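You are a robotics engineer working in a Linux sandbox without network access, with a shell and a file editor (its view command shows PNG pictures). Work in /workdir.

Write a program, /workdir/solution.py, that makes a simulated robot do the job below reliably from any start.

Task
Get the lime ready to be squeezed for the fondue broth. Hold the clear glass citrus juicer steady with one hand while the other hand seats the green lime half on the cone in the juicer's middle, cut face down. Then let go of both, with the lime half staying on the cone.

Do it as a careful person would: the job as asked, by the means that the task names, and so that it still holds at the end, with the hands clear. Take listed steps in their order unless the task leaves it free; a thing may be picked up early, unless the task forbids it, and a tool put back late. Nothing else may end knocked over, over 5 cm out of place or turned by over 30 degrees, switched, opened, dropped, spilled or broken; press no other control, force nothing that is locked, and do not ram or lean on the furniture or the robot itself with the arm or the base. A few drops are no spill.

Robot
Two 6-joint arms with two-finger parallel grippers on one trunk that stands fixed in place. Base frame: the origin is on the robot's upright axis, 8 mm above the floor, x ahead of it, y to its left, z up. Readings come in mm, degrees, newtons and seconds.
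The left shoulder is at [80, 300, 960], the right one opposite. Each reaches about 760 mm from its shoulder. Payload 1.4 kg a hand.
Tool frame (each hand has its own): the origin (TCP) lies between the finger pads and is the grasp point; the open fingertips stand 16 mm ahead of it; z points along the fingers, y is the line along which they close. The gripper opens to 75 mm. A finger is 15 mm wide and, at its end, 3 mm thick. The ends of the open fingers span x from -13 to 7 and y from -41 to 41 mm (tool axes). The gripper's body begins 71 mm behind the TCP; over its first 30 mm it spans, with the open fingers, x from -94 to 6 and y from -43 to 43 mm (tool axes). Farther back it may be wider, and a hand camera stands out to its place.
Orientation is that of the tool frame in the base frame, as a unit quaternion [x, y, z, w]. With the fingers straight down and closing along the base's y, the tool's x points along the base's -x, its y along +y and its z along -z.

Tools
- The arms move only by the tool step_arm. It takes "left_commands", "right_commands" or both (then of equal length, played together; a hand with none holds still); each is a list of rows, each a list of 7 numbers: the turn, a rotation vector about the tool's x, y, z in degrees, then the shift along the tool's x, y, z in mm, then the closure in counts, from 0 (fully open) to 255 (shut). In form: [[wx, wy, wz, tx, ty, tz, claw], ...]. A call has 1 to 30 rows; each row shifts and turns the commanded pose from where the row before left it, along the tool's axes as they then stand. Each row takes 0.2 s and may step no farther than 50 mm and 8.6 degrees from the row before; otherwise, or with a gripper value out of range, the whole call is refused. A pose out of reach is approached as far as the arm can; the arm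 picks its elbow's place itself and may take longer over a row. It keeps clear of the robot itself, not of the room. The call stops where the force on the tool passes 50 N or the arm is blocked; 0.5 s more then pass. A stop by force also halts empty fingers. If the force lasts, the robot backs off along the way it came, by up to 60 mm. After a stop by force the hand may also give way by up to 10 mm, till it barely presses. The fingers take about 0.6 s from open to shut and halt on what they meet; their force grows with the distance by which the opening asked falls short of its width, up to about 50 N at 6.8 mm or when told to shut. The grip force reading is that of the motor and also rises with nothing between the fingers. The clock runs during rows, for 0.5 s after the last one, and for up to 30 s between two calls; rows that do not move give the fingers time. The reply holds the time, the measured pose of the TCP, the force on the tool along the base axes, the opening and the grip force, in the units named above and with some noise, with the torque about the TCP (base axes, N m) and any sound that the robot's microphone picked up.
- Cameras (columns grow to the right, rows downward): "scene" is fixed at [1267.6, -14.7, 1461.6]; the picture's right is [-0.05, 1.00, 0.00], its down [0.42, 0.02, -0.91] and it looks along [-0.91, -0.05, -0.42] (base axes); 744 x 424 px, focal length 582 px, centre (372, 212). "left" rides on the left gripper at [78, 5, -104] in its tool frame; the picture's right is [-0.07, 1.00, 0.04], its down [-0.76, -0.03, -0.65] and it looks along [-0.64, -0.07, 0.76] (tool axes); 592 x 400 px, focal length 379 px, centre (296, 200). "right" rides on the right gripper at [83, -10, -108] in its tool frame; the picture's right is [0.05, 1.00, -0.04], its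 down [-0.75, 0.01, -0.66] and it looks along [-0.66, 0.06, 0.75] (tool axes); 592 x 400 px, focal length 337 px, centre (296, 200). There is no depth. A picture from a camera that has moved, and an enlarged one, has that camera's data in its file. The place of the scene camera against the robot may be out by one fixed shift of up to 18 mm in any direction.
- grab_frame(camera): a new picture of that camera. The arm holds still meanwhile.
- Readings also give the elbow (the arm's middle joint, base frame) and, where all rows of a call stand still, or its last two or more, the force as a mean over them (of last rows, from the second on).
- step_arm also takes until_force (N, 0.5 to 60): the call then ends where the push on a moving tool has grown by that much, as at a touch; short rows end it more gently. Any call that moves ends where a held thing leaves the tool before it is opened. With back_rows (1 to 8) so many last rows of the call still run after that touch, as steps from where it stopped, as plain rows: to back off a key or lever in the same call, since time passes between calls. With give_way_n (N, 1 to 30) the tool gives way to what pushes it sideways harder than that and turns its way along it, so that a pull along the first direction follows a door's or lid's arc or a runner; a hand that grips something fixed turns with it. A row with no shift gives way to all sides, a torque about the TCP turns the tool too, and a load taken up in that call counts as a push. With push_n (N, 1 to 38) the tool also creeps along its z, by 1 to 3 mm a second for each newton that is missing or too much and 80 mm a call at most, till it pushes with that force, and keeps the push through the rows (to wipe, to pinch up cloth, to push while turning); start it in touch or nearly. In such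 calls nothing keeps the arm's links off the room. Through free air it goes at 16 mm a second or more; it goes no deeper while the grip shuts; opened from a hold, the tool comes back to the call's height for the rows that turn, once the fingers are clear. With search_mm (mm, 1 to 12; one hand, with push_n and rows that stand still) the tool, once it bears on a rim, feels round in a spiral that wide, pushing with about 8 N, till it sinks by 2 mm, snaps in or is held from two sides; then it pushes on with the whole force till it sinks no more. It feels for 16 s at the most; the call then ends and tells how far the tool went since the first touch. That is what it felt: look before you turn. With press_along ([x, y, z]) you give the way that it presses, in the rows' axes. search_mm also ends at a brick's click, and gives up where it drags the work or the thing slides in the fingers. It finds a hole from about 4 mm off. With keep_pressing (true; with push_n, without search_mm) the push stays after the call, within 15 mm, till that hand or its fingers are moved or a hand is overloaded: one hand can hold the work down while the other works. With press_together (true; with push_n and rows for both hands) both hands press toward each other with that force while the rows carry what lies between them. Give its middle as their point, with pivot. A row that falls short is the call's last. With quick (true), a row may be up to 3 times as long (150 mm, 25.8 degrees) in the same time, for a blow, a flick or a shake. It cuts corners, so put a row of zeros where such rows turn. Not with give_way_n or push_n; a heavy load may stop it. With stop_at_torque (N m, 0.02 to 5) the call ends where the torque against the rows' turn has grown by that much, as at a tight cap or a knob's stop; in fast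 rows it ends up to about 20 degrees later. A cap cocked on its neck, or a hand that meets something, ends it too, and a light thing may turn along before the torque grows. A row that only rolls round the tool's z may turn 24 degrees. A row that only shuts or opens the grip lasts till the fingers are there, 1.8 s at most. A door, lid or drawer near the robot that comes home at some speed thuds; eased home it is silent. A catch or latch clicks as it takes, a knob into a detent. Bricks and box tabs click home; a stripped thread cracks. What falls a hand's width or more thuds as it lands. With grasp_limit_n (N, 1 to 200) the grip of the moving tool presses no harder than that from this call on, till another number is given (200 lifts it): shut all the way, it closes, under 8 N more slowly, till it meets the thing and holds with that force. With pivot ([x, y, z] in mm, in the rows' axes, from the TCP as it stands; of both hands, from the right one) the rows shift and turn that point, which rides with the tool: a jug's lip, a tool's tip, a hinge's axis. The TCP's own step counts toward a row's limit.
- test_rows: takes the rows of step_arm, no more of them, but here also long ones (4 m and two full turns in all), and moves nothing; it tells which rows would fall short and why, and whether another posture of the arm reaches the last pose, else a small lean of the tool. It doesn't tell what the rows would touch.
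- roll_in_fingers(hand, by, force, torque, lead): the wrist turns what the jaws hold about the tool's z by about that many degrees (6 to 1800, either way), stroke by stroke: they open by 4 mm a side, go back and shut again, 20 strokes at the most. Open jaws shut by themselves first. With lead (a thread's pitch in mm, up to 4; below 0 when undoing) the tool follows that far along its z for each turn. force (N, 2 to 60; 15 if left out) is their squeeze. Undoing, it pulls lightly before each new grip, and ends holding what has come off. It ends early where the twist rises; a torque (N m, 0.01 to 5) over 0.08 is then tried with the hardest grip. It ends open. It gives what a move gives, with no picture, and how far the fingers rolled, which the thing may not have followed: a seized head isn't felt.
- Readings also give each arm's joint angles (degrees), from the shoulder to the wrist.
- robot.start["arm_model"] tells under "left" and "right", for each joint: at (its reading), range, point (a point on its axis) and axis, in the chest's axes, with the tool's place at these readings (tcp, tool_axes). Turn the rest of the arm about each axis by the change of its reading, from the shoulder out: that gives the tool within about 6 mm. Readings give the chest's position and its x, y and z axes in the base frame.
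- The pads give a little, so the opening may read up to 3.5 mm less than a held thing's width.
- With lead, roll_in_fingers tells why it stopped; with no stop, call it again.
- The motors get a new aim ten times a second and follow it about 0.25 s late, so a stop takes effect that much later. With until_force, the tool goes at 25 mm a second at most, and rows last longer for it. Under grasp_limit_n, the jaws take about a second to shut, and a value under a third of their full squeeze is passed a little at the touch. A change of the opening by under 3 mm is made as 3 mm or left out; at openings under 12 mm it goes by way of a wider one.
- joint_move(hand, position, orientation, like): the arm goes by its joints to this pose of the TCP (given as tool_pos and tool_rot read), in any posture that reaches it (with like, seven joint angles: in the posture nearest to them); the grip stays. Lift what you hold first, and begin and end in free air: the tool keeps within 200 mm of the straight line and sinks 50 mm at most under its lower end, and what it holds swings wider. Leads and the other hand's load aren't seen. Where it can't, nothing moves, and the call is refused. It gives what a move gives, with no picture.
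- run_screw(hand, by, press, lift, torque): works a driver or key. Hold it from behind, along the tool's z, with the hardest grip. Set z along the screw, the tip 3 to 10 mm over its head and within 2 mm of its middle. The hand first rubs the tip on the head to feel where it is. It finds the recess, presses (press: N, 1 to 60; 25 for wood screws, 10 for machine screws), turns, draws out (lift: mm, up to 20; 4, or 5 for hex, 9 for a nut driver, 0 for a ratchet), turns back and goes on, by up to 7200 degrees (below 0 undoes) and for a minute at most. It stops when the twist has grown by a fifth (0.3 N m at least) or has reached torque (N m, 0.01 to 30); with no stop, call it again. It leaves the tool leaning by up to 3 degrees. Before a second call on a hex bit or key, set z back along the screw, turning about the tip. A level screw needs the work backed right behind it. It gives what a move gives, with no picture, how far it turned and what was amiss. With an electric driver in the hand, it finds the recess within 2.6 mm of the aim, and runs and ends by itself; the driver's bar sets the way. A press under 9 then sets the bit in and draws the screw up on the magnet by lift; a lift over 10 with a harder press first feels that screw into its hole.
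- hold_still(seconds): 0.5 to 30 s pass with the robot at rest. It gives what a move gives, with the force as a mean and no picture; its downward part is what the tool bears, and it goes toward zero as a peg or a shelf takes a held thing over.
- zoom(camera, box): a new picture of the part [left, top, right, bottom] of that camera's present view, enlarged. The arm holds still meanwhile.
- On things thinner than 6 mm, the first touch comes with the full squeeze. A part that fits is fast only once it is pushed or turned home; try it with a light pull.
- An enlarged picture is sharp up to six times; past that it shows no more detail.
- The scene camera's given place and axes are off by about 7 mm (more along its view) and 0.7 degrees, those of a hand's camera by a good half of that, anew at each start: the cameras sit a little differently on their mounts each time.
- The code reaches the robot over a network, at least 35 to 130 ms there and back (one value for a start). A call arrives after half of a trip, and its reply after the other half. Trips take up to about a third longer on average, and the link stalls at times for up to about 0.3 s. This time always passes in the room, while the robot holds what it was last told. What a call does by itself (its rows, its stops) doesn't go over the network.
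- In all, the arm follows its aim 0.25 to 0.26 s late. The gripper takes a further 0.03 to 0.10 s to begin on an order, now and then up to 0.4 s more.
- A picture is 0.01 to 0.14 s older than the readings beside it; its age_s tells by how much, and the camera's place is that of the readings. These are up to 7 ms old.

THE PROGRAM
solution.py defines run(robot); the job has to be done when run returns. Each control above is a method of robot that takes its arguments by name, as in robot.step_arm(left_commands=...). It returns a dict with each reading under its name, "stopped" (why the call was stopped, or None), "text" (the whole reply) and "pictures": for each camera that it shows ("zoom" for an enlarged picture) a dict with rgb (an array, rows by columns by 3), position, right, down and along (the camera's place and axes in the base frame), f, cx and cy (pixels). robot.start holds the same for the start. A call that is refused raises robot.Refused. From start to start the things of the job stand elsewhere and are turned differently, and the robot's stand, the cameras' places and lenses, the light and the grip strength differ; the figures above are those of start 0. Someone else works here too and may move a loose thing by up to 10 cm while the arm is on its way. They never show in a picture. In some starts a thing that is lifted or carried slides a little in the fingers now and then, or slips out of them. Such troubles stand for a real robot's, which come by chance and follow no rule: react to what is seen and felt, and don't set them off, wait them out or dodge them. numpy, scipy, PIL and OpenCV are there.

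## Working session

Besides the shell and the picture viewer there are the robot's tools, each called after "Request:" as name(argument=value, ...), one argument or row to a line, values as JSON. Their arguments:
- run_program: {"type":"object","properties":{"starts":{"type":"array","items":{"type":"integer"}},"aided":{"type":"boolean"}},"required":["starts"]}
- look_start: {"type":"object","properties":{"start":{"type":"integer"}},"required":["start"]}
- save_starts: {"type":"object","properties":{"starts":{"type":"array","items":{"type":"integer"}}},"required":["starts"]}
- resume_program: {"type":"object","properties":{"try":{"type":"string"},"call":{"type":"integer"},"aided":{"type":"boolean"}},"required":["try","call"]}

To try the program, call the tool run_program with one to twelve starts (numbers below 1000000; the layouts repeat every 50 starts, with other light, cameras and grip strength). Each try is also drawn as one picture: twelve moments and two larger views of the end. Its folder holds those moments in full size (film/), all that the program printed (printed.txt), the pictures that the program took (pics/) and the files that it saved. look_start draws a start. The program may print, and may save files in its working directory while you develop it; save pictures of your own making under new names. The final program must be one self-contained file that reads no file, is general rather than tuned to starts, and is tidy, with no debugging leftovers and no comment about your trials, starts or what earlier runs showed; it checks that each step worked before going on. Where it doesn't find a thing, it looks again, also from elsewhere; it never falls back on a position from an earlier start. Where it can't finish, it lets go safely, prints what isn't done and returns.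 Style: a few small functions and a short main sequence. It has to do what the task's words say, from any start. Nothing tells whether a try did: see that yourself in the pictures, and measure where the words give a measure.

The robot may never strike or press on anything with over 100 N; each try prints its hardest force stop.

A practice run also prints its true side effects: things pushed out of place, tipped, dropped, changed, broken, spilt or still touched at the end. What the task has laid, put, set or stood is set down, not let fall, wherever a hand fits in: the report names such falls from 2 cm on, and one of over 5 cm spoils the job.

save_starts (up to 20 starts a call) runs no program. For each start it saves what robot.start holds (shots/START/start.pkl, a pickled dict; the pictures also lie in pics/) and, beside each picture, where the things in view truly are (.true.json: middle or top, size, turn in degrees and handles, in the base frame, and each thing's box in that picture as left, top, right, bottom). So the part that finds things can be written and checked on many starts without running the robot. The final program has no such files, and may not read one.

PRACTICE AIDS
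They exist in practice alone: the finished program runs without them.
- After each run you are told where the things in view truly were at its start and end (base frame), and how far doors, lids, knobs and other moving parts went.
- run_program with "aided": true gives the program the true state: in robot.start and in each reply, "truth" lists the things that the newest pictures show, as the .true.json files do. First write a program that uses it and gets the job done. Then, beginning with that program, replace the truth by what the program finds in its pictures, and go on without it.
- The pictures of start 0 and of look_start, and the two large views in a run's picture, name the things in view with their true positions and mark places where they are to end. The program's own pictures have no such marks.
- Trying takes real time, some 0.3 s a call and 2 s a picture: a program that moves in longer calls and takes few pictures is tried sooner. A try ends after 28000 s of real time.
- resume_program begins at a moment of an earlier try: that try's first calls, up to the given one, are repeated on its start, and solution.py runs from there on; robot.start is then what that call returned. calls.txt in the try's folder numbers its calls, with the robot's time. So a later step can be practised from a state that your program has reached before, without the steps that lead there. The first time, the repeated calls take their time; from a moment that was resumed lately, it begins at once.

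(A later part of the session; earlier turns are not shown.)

Request:
run_program(
  starts=[133,156,172,201,202,203,204,205,207,211],
  aided=true,
)

```text
start 133: the program ran to its end; ended at 395 s after 213 calls; force stops 0; side effects: hot sauce tipped; hot sauce was pushed out of place; picture: runs/044_start133/film.png
truly, at the start (base frame, mm): glass citrus juicer middle [754.0, 121.0, 988.0], turned 172.0 degrees; lime half middle [666.0, -166.0, 978.0], turned 108.0 degrees; juicer cone top [755.0, 132.0, 991.0], turned -49.0 degrees; cumin jar middle [596.0, 269.0, 1015.0], turned -126.0 degrees; lid middle [596.0, 269.0, 1063.0], turned -126.0 degrees; measuring jug middle [710.0, 439.0, 1045.0], turned -24.0 degrees; chilli sauce bottle middle [609.0, -12.0, 1058.0], turned -100.0 degrees; store cupboard door middle [559.0, -505.0, 541.0], turned to 0.0 degrees (shut 0.0, open 108.0); lid middle [609.0, -12.0, 1150.0], turned -100.0 degrees
truly, at the end (base frame, mm): glass citrus juicer middle [760.0, 139.0, 988.0], turned -177.0 degrees; lime half middle [760.0, 149.0, 1008.0], turned 106.0 degrees; juicer cone top [759.0, 149.0, 991.0], turned -38.0 degrees; lid middle [596.0, 269.0, 1063.0], turned -126.0 degrees; cumin jar middle [596.0, 269.0, 1015.0], turned -126.0 degrees; measuring jug middle [710.0, 439.0, 1045.0], turned -24.0 degrees; two zone key middle [622.0, 555.0, 966.0], slid to -0.0 (shut 0.0, open 2.0)
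truly, parts that move: store cupboard door turns from 0 (shut) to 108 (open) degrees: 0 at the start, 0 to 0 on the way, 0 at the end; spring onion leaf turns from -70 (shut) to 70 (open) degrees: 0 at the start, 0 to 0 on the way, 0 at the end; top utensil unit drawer slides from 0 (shut) to 511 (open) mm: 0 at the start, 0 to 0 on the way, 0 at the end; spring onion leaf turns from -70 (shut) to 70 (open) degrees: 0 at the start, 0 to 0 on the way, 0 at the end; spring onion leaf turns from -70 (shut) to 70 (open) degrees: -0.1 at the start, -0.1 to -0.1 on the way, -0.1 at the end; spring onion leaf turns from -70 (shut) to 70 (open) degrees: -0.1 at the start, -0.1 to -0.1 on the way, -0.1 at the end; spring onion leaf turns from -70 (shut) to 70 (open) degrees: 0 at the start, 0 to 0 on the way, 0 at the end; second utensil unit drawer slides from 0 (shut) to 511 (open) mm: 0 at the start, 0 to 0 on the way, 0 at the end
The lime half sits on the cone.

start 156: the program ran to its end; ended at 326 s after 186 calls; force stops 0; side effects: none; picture: runs/044_start156/film.png
truly, at the start (base frame, mm): glass citrus juicer middle [537.0, 282.0, 966.0], turned 8.0 degrees; lime half middle [589.0, -146.0, 957.0], turned 102.0 degrees; juicer cone top [538.0, 272.0, 969.0], turned 147.0 degrees; fondue pot middle [555.0, -564.0, 994.0], turned -75.0 degrees; lid middle [498.0, -213.0, 1038.0], turned -137.0 degrees; curry jar middle [498.0, -213.0, 992.0], turned -137.0 degrees; wooden spoon middle [553.0, -330.0, 948.0], turned -11.0 degrees; top utensil unit drawer middle [666.0, 144.0, 814.0], slid to 0.0 (shut 0.0, open 494.0)
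truly, at the end (base frame, mm): glass citrus juicer middle [525.0, 276.0, 966.0], turned 20.0 degrees; lime half middle [529.0, 266.0, 985.0], turned 89.0 degrees; juicer cone top [528.0, 267.0, 969.0], turned 159.0 degrees; lid middle [498.0, -213.0, 1038.0], turned -137.0 degrees; curry jar middle [498.0, -213.0, 992.0], turned -137.0 degrees; wooden spoon middle [553.0, -330.0, 948.0], turned -11.0 degrees; fondue pot middle [555.0, -564.0, 994.0], turned -75.0 degrees
truly, parts that move: top utensil unit drawer slides from 0 (shut) to 494 (open) mm: 0 at the start, 0 to 0 on the way, 0 at the end; spring onion leaf turns from -70 (shut) to 70 (open) degrees: 0 at the start, 0 to 0 on the way, 0 at the end; spring onion leaf turns from -70 (shut) to 70 (open) degrees: 0 at the start, 0 to 0 on the way, 0 at the end; spring onion leaf turns from -70 (shut) to 70 (open) degrees: -0.1 at the start, -0.1 to -0.1 on the way, -0.1 at the end; spring onion leaf turns from -70 (shut) to 70 (open) degrees: -0 at the start, -0 to -0 on the way, -0 at the end; second utensil unit drawer slides from 0 (shut) to 494 (open) mm: 0 at the start, 0 to 0 on the way, 0 at the end; four zone key slides from 0 (shut) to 2 (open) mm: -0 at the start, -0 to -0 on the way, -0 at the end; three zone key slides from 0 (shut) to 2 (open) mm: -0 at the start, -0 to -0 on the way, -0 at the end
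The lime half sits on the cone.

start 172: the program ran to its end; ended at 478 s after 261 calls; force stops 0; side effects: none; picture: runs/044_start172/film.png
truly, at the start (base frame, mm): glass citrus juicer middle [595.0, 226.0, 995.0], turned -61.0 degrees; lime half middle [679.0, 10.0, 985.0], turned 48.0 degrees; juicer cone top [586.0, 222.0, 998.0], turned 78.0 degrees; wooden spoon middle [608.0, -395.0, 976.0], turned -9.0 degrees; funnel middle [627.0, 508.0, 1038.0], turned 34.0 degrees; store cupboard door middle [469.0, -470.0, 548.0], turned to 0.0 degrees (shut 0.0, open 108.0)
truly, at the end (base frame, mm): glass citrus juicer middle [587.0, 227.0, 995.0], turned -53.0 degrees; lime half middle [580.0, 220.0, 1015.0], turned 33.0 degrees; juicer cone top [579.0, 220.0, 998.0], turned 86.0 degrees; wooden spoon middle [608.0, -395.0, 976.0], turned -9.0 degrees; funnel middle [627.0, 508.0, 1038.0], turned 34.0 degrees
truly, parts that move: store cupboard door turns from 0 (shut) to 108 (open) degrees: 0 at the start, 0 to 0 on the way, 0 at the end; top utensil unit drawer slides from 0 (shut) to 510 (open) mm: 0 at the start, 0 to 0 on the way, 0 at the end; spring onion leaf turns from -70 (shut) to 70 (open) degrees: 0 at the start, 0 to 0 on the way, 0 at the end; spring onion leaf turns from -70 (shut) to 70 (open) degrees: 0 at the start, 0 to 0 on the way, 0 at the end; spring onion leaf turns from -70 (shut) to 70 (open) degrees: -0.1 at the start, -0.1 to -0.1 on the way, -0.1 at the end; spring onion leaf turns from -70 (shut) to 70 (open) degrees: -0.1 at the start, -0.1 to -0.1 on the way, -0.1 at the end; spring onion leaf turns from -70 (shut) to 70 (open) degrees: -0.1 at the start, -0.1 to -0.1 on the way, -0.1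 at the end; spring onion leaf turns from -70 (shut) to 70 (open) degrees: 0 at the start, 0 to 0 on the way, 0 at the end
The lime half sits on the cone.

start 201: the program ran to its end; ended at 234 s after 149 calls; force stops 0; side effects: none; picture: runs/044_start201/film.png
truly, at the start (base frame, mm): glass citrus juicer middle [439.0, 202.0, 1004.0], turned 151.0 degrees; lime half middle [539.0, -20.0, 994.0], turned -45.0 degrees; juicer cone top [444.0, 211.0, 1007.0], turned -70.0 degrees; four zone key middle [372.0, 460.0, 982.0], slid to -0.0 (shut 0.0, open 2.0); curry jar middle [465.0, 440.0, 1036.0], turned -108.0 degrees; lid middle [465.0, 440.0, 1084.0], turned -108.0 degrees; paprika jar middle [568.0, 402.0, 1036.0], turned -15.0 degrees; lid middle [568.0, 402.0, 1084.0], turned -15.0 degrees; washing-up liquid bottle middle [507.0, -238.0, 1097.0], turned -89.0 degrees; wooden spoon middle [569.0, -403.0, 985.0], turned 1.0 degrees; top utensil unit drawer middle [587.0, 100.0, 847.0], slid to 0.0 (shut 0.0, open 510.0); lid middle [507.0, -238.0, 1211.0], turned -89.0 degrees; spring onion middle [691.0, 187.0, 1010.0], turned -83.0 degrees; fondue pot middle [619.0, -641.0, 1033.0], turned -63.0 degrees
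truly, at the end (base frame, mm): glass citrus juicer middle [440.0, 205.0, 1004.0], turned 149.0 degrees; lime half middle [444.0, 213.0, 1024.0], turned -22.0 degrees; juicer cone top [445.0, 214.0, 1007.0], turned -72.0 degrees; lid middle [507.0, -238.0, 1211.0], turned -89.0 degrees; lid middle [465.0, 440.0, 1084.0], turned -108.0 degrees; washing-up liquid bottle middle [507.0, -238.0, 1097.0], turned -89.0 degrees; curry jar middle [465.0, 440.0, 1036.0], turned -108.0 degrees; lid middle [568.0, 402.0, 1084.0], turned -15.0 degrees; four zone key middle [372.0, 460.0, 982.0], slid to -0.0 (shut 0.0, open 2.0); paprika jar middle [568.0, 402.0, 1036.0], turned -15.0 degrees; wooden spoon middle [569.0, -403.0, 985.0], turned 1.0 degrees; spring onion middle [691.0, 187.0, 1010.0], turned -83.0 degrees; lemongrass stalk middle [715.0, -228.0, 982.0], turned -7.0 degrees; teaspoon middle [750.0, 293.0, 1008.0], turned -3.0 degrees; spring onion middle [737.0, 171.0, 1010.0], turned -83.0 degrees; fondue pot middle [619.0, -641.0, 1033.0], turned -63.0 degrees
truly, parts that move: four zone key slides from 0 (shut) to 2 (open) mm: -0 at the start, -0 to -0 on the way, -0 at the end; top utensil unit drawer slides from 0 (shut) to 510 (open) mm: 0 at the start, 0 to 0 on the way, 0 at the end; three zone key slides from 0 (shut) to 2 (open) mm: -0 at the start, -0 to -0 on the way, -0 at the end; two zone key slides from 0 (shut) to 2 (open) mm: -0 at the start, -0 to -0 on the way, -0 at the end; spring onion leaf turns from -70 (shut) to 70 (open) degrees: 0 at the start, 0 to 0 on the way, 0 at the end; spring onion leaf turns from -70 (shut) to 70 (open) degrees: 0 at the start, 0 to 0 on the way, 0 at the end; spring onion leaf turns from -70 (shut) to 70 (open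) degrees: 0 at the start, 0 to 0 on the way, 0 at the end; one zone key slides from 0 (shut) to 2 (open) mm: -0 at the start, -0 to -0 on the way, -0 at the end
The lime half sits on the cone.

start 202: the program ran to its end; ended at 246 s after 154 calls; force stops 0; side effects: none; picture: runs/044_start202/film.png
truly, at the start (base frame, mm): glass citrus juicer middle [524.0, 75.0, 975.0], turned 96.0 degrees; lime half middle [465.0, -125.0, 965.0], turned -97.0 degrees; juicer cone top [534.0, 76.0, 977.0], turned -125.0 degrees; chilli sauce bottle middle [514.0, 286.0, 1045.0], turned 32.0 degrees; lid middle [514.0, 286.0, 1136.0], turned 32.0 degrees; four zone key middle [463.0, 478.0, 953.0], slid to -0.0 (shut 0.0, open 2.0); wooden spoon middle [502.0, -395.0, 956.0], turned -9.0 degrees; fondue pot middle [509.0, -634.0, 1003.0], turned -73.0 degrees; lid middle [504.0, -277.0, 1048.0], turned -154.0 degrees; turmeric jar middle [504.0, -277.0, 1001.0], turned -154.0 degrees; soy sauce bottle middle [657.0, 233.0, 1043.0], turned -43.0 degrees; lid middle [657.0, 233.0, 1133.0], turned -43.0 degrees; top utensil unit drawer middle [608.0, 90.0, 819.0], slid to 0.0 (shut 0.0, open 503.0)
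truly, at the end (base frame, mm): glass citrus juicer middle [527.0, 72.0, 975.0], turned 96.0 degrees; lime half middle [536.0, 74.0, 994.0], turned -95.0 degrees; juicer cone top [537.0, 73.0, 977.0], turned -125.0 degrees; lid middle [514.0, 286.0, 1136.0], turned 32.0 degrees; lid middle [504.0, -277.0, 1048.0], turned -154.0 degrees; chilli sauce bottle middle [514.0, 286.0, 1045.0], turned 32.0 degrees; turmeric jar middle [504.0, -277.0, 1001.0], turned -154.0 degrees; lid middle [657.0, 233.0, 1133.0], turned -43.0 degrees; four zone key middle [463.0, 478.0, 953.0], slid to -0.0 (shut 0.0, open 2.0); wooden spoon middle [502.0, -395.0, 956.0], turned -9.0 degrees; soy sauce bottle middle [657.0, 233.0, 1043.0], turned -43.0 degrees; lemongrass stalk middle [643.0, -266.0, 953.0], turned -4.0 degrees; fondue pot middle [509.0, -634.0, 1003.0], turned -73.0 degrees; lemongrass stalk middle [654.0, -182.0, 953.0], turned -30.0 degrees; small garnish bowl middle [706.0, -343.0, 967.0], turned -93.0 degrees
truly, parts that move: four zone key slides from 0 (shut) to 2 (open) mm: -0 at the start, -0 to -0 on the way, -0 at the end; top utensil unit drawer slides from 0 (shut) to 503 (open) mm: 0 at the start, 0 to 0 on the way, 0 at the end; three zone key slides from 0 (shut) to 2 (open) mm: -0 at the start, -0 to -0 on the way, -0 at the end; spring onion leaf turns from -70 (shut) to 70 (open) degrees: 0 at the start, 0 to 0 on the way, 0 at the end; spring onion leaf turns from -70 (shut) to 70 (open) degrees: 0 at the start, 0 to 0 on the way, 0 at the end; spring onion leaf turns from -70 (shut) to 70 (open) degrees: -0 at the start, -0 to -0 on the way, -0 at the end; spring onion leaf turns from -70 (shut) to 70 (open) degrees: -0 at the start, -0 to -0 on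 the way, -0 at the end; spring onion leaf turns from -70 (shut) to 70 (open) degrees: 0 at the start, 0 to 0 on the way, 0 at the end
The lime half sits on the cone.

start 203: the program ran to its end; ended at 323 s after 190 calls; force stops 0; side effects: none; picture: runs/044_start203/film.png
truly, at the start (base frame, mm): glass citrus juicer middle [550.0, 104.0, 895.0], turned -23.0 degrees; lime half middle [529.0, -63.0, 886.0], turned 60.0 degrees; juicer cone top [546.0, 95.0, 898.0], turned 116.0 degrees; four zone key middle [475.0, 391.0, 875.0], slid to -0.0 (shut 0.0, open 1.0); three zone key middle [470.0, 434.0, 875.0], slid to -0.0 (shut 0.0, open 1.0); two zone key middle [466.0, 478.0, 875.0], slid to -0.0 (shut 0.0, open 1.0); one zone key middle [461.0, 521.0, 875.0], slid to -0.0 (shut 0.0, open 1.0); wooden spoon middle [642.0, -389.0, 878.0], turned 0.0 degrees; washing-up liquid bottle middle [699.0, -124.0, 978.0], turned -6.0 degrees; top utensil unit drawer middle [664.0, 64.0, 753.0], slid to 0.0 (shut 0.0, open 459.0); spring onion middle [759.0, 141.0, 900.0], turned -84.0 degrees; lid middle [699.0, -124.0, 1081.0], turned -6.0 degrees; store cupboard door middle [528.0, -475.0, 493.0], turned to 0.0 degrees (shut 0.0, open 108.0)
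truly, at the end (base frame, mm): glass citrus juicer middle [551.0, 104.0, 895.0], turned -23.0 degrees; lime half middle [547.0, 96.0, 913.0], turned 40.0 degrees; juicer cone top [547.0, 95.0, 898.0], turned 116.0 degrees; lid middle [699.0, -124.0, 1081.0], turned -6.0 degrees; four zone key middle [475.0, 391.0, 875.0], slid to -0.0 (shut 0.0, open 1.0); three zone key middle [470.0, 434.0, 875.0], slid to -0.0 (shut 0.0, open 1.0); two zone key middle [466.0, 478.0, 875.0], slid to -0.0 (shut 0.0, open 1.0); one zone key middle [461.0, 521.0, 875.0], slid to -0.0 (shut 0.0, open 1.0)
truly, parts that move: four zone key slides from 0 (shut) to 1 (open) mm: -0 at the start, -0 to -0 on the way, -0 at the end; three zone key slides from 0 (shut) to 1 (open) mm: -0 at the start, -0 to -0 on the way, -0 at the end; two zone key slides from 0 (shut) to 1 (open) mm: -0 at the start, -0 to -0 on the way, -0 at the end; one zone key slides from 0 (shut) to 1 (open) mm: -0 at the start, -0 to -0 on the way, -0 at the end; top utensil unit drawer slides from 0 (shut) to 459 (open) mm: 0 at the start, 0 to 0 on the way, 0 at the end; store cupboard door turns from 0 (shut) to 108 (open) degrees: 0 at the start, 0 to 0 on the way, 0 at the end; spring onion leaf turns from -70 (shut) to 70 (open) degrees: 0 at the start, 0 to 0 on the way, 0 at the end; spring onion leaf turns from -70 (shut) to 70 (open) degrees: 0 at the start, 0 to 0 on the way, 0 at the end
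The lime half sits on the cone.

start 204: the program ran to its end; ended at 239 s after 151 calls; force stops 0; side effects: none; picture: runs/044_start204/film.png
truly, at the start (base frame, mm): glass citrus juicer middle [545.0, -59.0, 967.0], turned 131.0 degrees; lime half middle [391.0, -85.0, 957.0], turned 17.0 degrees; juicer cone top [553.0, -52.0, 970.0], turned -90.0 degrees; four zone key middle [423.0, 430.0, 946.0], slid to -0.0 (shut 0.0, open 2.0); three zone key middle [424.0, 477.0, 946.0], slid to -0.0 (shut 0.0, open 2.0); fragrant rice box middle [559.0, 205.0, 1029.0], turned -100.0 degrees; wooden spoon middle [498.0, -426.0, 949.0], turned -7.0 degrees; lid middle [486.0, -252.0, 1039.0], turned 116.0 degrees; cumin jar middle [486.0, -252.0, 993.0], turned 116.0 degrees; fondue pot middle [514.0, -660.0, 995.0], turned -71.0 degrees; top utensil unit drawer middle [581.0, 55.0, 815.0], slid to 0.0 (shut 0.0, open 494.0); spring onion middle [693.0, 105.0, 972.0], turned -87.0 degrees
truly, at the end (base frame, mm): glass citrus juicer middle [548.0, -56.0, 967.0], turned 128.0 degrees; lime half middle [555.0, -50.0, 986.0], turned 9.0 degrees; juicer cone top [556.0, -50.0, 970.0], turned -93.0 degrees; lid middle [486.0, -252.0, 1039.0], turned 116.0 degrees; cumin jar middle [486.0, -252.0, 993.0], turned 116.0 degrees; fragrant rice box middle [559.0, 205.0, 1029.0], turned -100.0 degrees; wooden spoon middle [498.0, -426.0, 949.0], turned -7.0 degrees; lemongrass stalk middle [661.0, -280.0, 946.0], turned 8.0 degrees; lemongrass stalk middle [664.0, -229.0, 946.0], turned -3.0 degrees; small garnish bowl middle [696.0, -366.0, 960.0], turned -91.0 degrees; spring onion slice middle [693.0, -358.0, 950.0], turned -31.0 degrees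; spring onion slice middle [704.0, -363.0, 950.0], turned -61.0 degrees; fondue pot middle [514.0, -660.0, 995.0], turned -71.0 degrees
truly, parts that move: four zone key slides from 0 (shut) to 2 (open) mm: -0 at the start, -0 to -0 on the way, -0 at the end; three zone key slides from 0 (shut) to 2 (open) mm: -0 at the start, -0 to -0 on the way, -0 at the end; top utensil unit drawer slides from 0 (shut) to 494 (open) mm: 0 at the start, 0 to 0 on the way, 0 at the end; spring onion leaf turns from -70 (shut) to 70 (open) degrees: 0 at the start, 0 to 0 on the way, 0 at the end; spring onion leaf turns from -70 (shut) to 70 (open) degrees: 0 at the start, 0 to 0 on the way, 0 at the end; spring onion leaf turns from -70 (shut) to 70 (open) degrees: -0 at the start, -0 to -0 on the way, -0 at the end; spring onion leaf turns from -70 (shut) to 70 (open) degrees: -0 at the start, -0 to -0 on the way, -0 at the end; spring onion leaf turns from -70 (shut) to 70 (open) degrees: -0 at the start, -0 to -0 on the way, -0 at the end
The lime half sits on the cone.

start 205: the program ran to its end; ended at 232 s after 149 calls; force stops 0; side effects: none; picture: runs/044_start205/film.png
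truly, at the start (base frame, mm): glass citrus juicer middle [396.0, 138.0, 855.0], turned -82.0 degrees; lime half middle [426.0, -58.0, 846.0], turned 31.0 degrees; juicer cone top [387.0, 137.0, 857.0], turned 57.0 degrees; wooden spoon middle [452.0, -367.0, 839.0], turned -5.0 degrees; lemongrass stalk middle [563.0, -180.0, 836.0], turned 6.0 degrees; lemongrass stalk middle [611.0, -248.0, 836.0], turned 8.0 degrees; small garnish bowl middle [627.0, -310.0, 849.0], turned -89.0 degrees; two zone key middle [363.0, 472.0, 836.0], slid to -0.0 (shut 0.0, open 1.0); one zone key middle [362.0, 513.0, 836.0], slid to -0.0 (shut 0.0, open 1.0); three zone key middle [363.0, 430.0, 836.0], slid to -0.0 (shut 0.0, open 1.0); plus key middle [362.0, 577.0, 836.0], slid to -0.0 (shut 0.0, open 1.0); four zone key middle [364.0, 389.0, 836.0], slid to -0.0 (shut 0.0, open 1.0); minus key middle [361.0, 619.0, 836.0], slid to -0.0 (shut 0.0, open 1.0); power key middle [361.0, 660.0, 836.0], slid to -0.0 (shut 0.0, open 1.0); turmeric jar middle [562.0, -46.0, 878.0], turned 123.0 degrees; lid middle [562.0, -46.0, 919.0], turned 123.0 degrees
truly, at the end (base frame, mm): glass citrus juicer middle [393.0, 136.0, 855.0], turned -83.0 degrees; lime half middle [384.0, 134.0, 872.0], turned 61.0 degrees; juicer cone top [384.0, 135.0, 857.0], turned 56.0 degrees; four zone key middle [364.0, 389.0, 836.0], slid to -0.0 (shut 0.0, open 1.0); three zone key middle [363.0, 430.0, 836.0], slid to -0.0 (shut 0.0, open 1.0); wooden spoon middle [452.0, -367.0, 839.0], turned -5.0 degrees; two zone key middle [363.0, 472.0, 836.0], slid to -0.0 (shut 0.0, open 1.0); one zone key middle [362.0, 513.0, 836.0], slid to -0.0 (shut 0.0, open 1.0)
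truly, parts that move: two zone key slides from 0 (shut) to 1 (open) mm: -0 at the start, -0 to -0 on the way, -0 at the end; one zone key slides from 0 (shut) to 1 (open) mm: -0 at the start, -0 to -0 on the way, -0 at the end; three zone key slides from 0 (shut) to 1 (open) mm: -0 at the start, -0 to -0 on the way, -0 at the end; plus key slides from 0 (shut) to 1 (open) mm: -0 at the start, -0 to -0 on the way, -0 at the end; four zone key slides from 0 (shut) to 1 (open) mm: -0 at the start, -0 to -0 on the way, -0 at the end; minus key slides from 0 (shut) to 1 (open) mm: -0 at the start, -0 to -0 on the way, -0 at the end; power key slides from 0 (shut) to 1 (open) mm: -0 at the start, -0 to -0 on the way, -0 at the end; top utensil unit drawer slides from 0 (shut) to 439 (open) mm: 0 at the start, 0 to 0 on the way, 0 at the end
The lime half sits on the cone.

start 207: the program ran to its end; ended at 230 s after 148 calls; force stops 0; side effects: none; picture: runs/044_start207/film.png
truly, at the start (base frame, mm): glass citrus juicer middle [488.0, 123.0, 873.0], turned 119.0 degrees; lime half middle [601.0, -134.0, 864.0], turned 87.0 degrees; juicer cone top [496.0, 128.0, 876.0], turned -102.0 degrees; four zone key middle [389.0, 387.0, 854.0], slid to -0.0 (shut 0.0, open 1.0); three zone key middle [386.0, 429.0, 854.0], slid to -0.0 (shut 0.0, open 1.0); two zone key middle [384.0, 472.0, 854.0], slid to -0.0 (shut 0.0, open 1.0); washing-up liquid bottle middle [543.0, -272.0, 955.0], turned -78.0 degrees; wooden spoon middle [515.0, -385.0, 857.0], turned -3.0 degrees; lid middle [543.0, -272.0, 1056.0], turned -78.0 degrees; spring onion middle [655.0, 129.0, 878.0], turned -87.0 degrees; top utensil unit drawer middle [558.0, 57.0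, 734.0], slid to 0.0 (shut 0.0, open 450.0); saucepan middle [653.0, 446.0, 904.0], turned 155.0 degrees; spring onion middle [694.0, 113.0, 878.0], turned -87.0 degrees; lemongrass stalk middle [668.0, -233.0, 854.0], turned 10.0 degrees; fondue pot middle [546.0, -597.0, 899.0], turned -67.0 degrees; lemongrass stalk middle [677.0, -185.0, 854.0], turned 11.0 degrees
truly, at the end (base frame, mm): glass citrus juicer middle [489.0, 127.0, 873.0], turned 118.0 degrees; lime half middle [497.0, 132.0, 891.0], turned 137.0 degrees; juicer cone top [497.0, 131.0, 876.0], turned -103.0 degrees; lid middle [543.0, -272.0, 1056.0], turned -78.0 degrees; washing-up liquid bottle middle [543.0, -272.0, 955.0], turned -78.0 degrees; four zone key middle [389.0, 387.0, 854.0], slid to -0.0 (shut 0.0, open 1.0); three zone key middle [386.0, 429.0, 854.0], slid to -0.0 (shut 0.0, open 1.0); two zone key middle [384.0, 472.0, 854.0], slid to -0.0 (shut 0.0, open 1.0); wooden spoon middle [515.0, -385.0, 857.0], turned -3.0 degrees
truly, parts that move: four zone key slides from 0 (shut) to 1 (open) mm: -0 at the start, -0 to -0 on the way, -0 at the end; three zone key slides from 0 (shut) to 1 (open) mm: -0 at the start, -0 to -0 on the way, -0 at the end; two zone key slides from 0 (shut) to 1 (open) mm: -0 at the start, -0 to -0 on the way, -0 at the end; top utensil unit drawer slides from 0 (shut) to 450 (open) mm: 0 at the start, 0 to 0 on the way, 0 at the end; store cupboard door turns from 0 (shut) to 108 (open) degrees: 0 at the start, 0 to 0 on the way, 0 at the end; spring onion leaf turns from -70 (shut) to 70 (open) degrees: 0 at the start, 0 to 0 on the way, 0 at the end; spring onion leaf turns from -70 (shut) to 70 (open) degrees: 0 at the start, 0 to 0 on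 the way, 0 at the end; spring onion leaf turns from -70 (shut) to 70 (open) degrees: -0 at the start, -0 to -0 on the way, -0 at the end
The lime half sits on the cone.

start 211: the program ran to its end; ended at 372 s after 226 calls; force stops 0; side effects: none; picture: runs/044_start211/film.png
truly, at the start (base frame, mm): glass citrus juicer middle [481.0, 152.0, 858.0], turned -85.0 degrees; lime half middle [516.0, -56.0, 849.0], turned -72.0 degrees; juicer cone top [472.0, 151.0, 861.0], turned 54.0 degrees; four zone key middle [377.0, 377.0, 839.0], slid to -0.0 (shut 0.0, open 1.0); three zone key middle [377.0, 419.0, 839.0], slid to -0.0 (shut 0.0, open 1.0); wooden spoon middle [471.0, -390.0, 841.0], turned -5.0 degrees; two zone key middle [376.0, 461.0, 839.0], slid to -0.0 (shut 0.0, open 1.0); one zone key middle [375.0, 504.0, 839.0], slid to -0.0 (shut 0.0, open 1.0); lemongrass stalk middle [632.0, -238.0, 839.0], turned -1.0 degrees; small garnish bowl middle [648.0, -330.0, 852.0], turned -89.0 degrees; lemongrass stalk middle [637.0, -196.0, 839.0], turned -4.0 degrees; spring onion middle [647.0, 112.0, 863.0], turned -89.0 degrees; saucepan middle [640.0, 426.0, 889.0], turned 152.0 degrees; spring onion middle [685.0, 94.0, 863.0], turned -89.0 degrees; second utensil unit drawer middle [531.0, 45.0, 587.0], slid to 0.0 (shut 0.0, open 445.0); oak chopping board middle [762.0, 43.0, 845.0], turned -89.0 degrees
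truly, at the end (base frame, mm): glass citrus juicer middle [480.0, 153.0, 858.0], turned -85.0 degrees; lime half middle [471.0, 153.0, 875.0], turned -64.0 degrees; juicer cone top [471.0, 152.0, 861.0], turned 54.0 degrees; four zone key middle [377.0, 377.0, 839.0], slid to -0.0 (shut 0.0, open 1.0); three zone key middle [377.0, 419.0, 839.0], slid to -0.0 (shut 0.0, open 1.0); wooden spoon middle [471.0, -390.0, 841.0], turned -5.0 degrees; two zone key middle [376.0, 461.0, 839.0], slid to -0.0 (shut 0.0, open 1.0); one zone key middle [375.0, 504.0, 839.0], slid to -0.0 (shut 0.0, open 1.0)
truly, parts that move: four zone key slides from 0 (shut) to 1 (open) mm: -0 at the start, -0 to -0 on the way, -0 at the end; three zone key slides from 0 (shut) to 1 (open) mm: -0 at the start, -0 to -0 on the way, -0 at the end; two zone key slides from 0 (shut) to 1 (open) mm: -0 at the start, -0 to -0 on the way, -0 at the end; one zone key slides from 0 (shut) to 1 (open) mm: -0 at the start, -0 to -0 on the way, -0 at the end; second utensil unit drawer slides from 0 (shut) to 445 (open) mm: 0 at the start, 0 to 0 on the way, 0 at the end; top utensil unit drawer slides from 0 (shut) to 445 (open) mm: 0 at the start, 0 to 0 on the way, 0 at the end; spring onion leaf turns from -70 (shut) to 70 (open) degrees: 0 at the start, 0 to 0 on the way, 0 at the end; spring onion leaf turns from -70 (shut) to 70 (open) degrees: 0 at the start, 0 to 0 on the way, 0 at the end
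The lime half sits on the cone.
```

```bash
cd /workdir && ls && python3 dev/sum.py 044 133
```

```text
__pycache__
dev
log.txt
old
pics
runs
shots
solution.py
src
start0
== 044_start133 F6@77 None; handle 70; plan right cost 6.18 [ 671.4 -168.1] by [-90 70]; L2(.87) 3,0,-10; 
  SLIDE@91 right tilt 56 slope 56 q4 4 q5 90 by [-90 70] err [ 11.8 -11.9 9.8]; lean 0/0; plan right cost 4.85 [ 594. -102.2] by [-30 -30]; L2(.83) 4,0,-7; 
  SLIDE@121 right tilt 58 slope 58 q4 5 q5 90 by [-30 -30] err [-1.4 6.3 6.9]; lean 0/0; J2(.33) 11,3,-10; 
  SHUT@165 l c0.30 t56 s0 w49.5 tcp-L 0,2,16 at -191,-266,1; H1@171 None; H1(.37) 17,-6,4; !! 175 step_arm {'heard': 'thud'}; 
  HOLD@182 r True o0 t76 s-73 up12 w0.0 wait -86,67,196 Jt0; H1(.32) 0,-1,4; over -12,2,75 t21; over -11,1,61 t20; OPEN@190 l c7.03 t70 s14 -9,-3,38 Jt0; OPEN@193 w0.0 F44.1 Jt0; !! 195 step_arm {'right hand out of reach, approached as far as the ar; !! 196 step_arm {'right hand out of reach, approached as far as the ar; !! 197 step_arm {'right hand out of reach, approached as far as the ar
```

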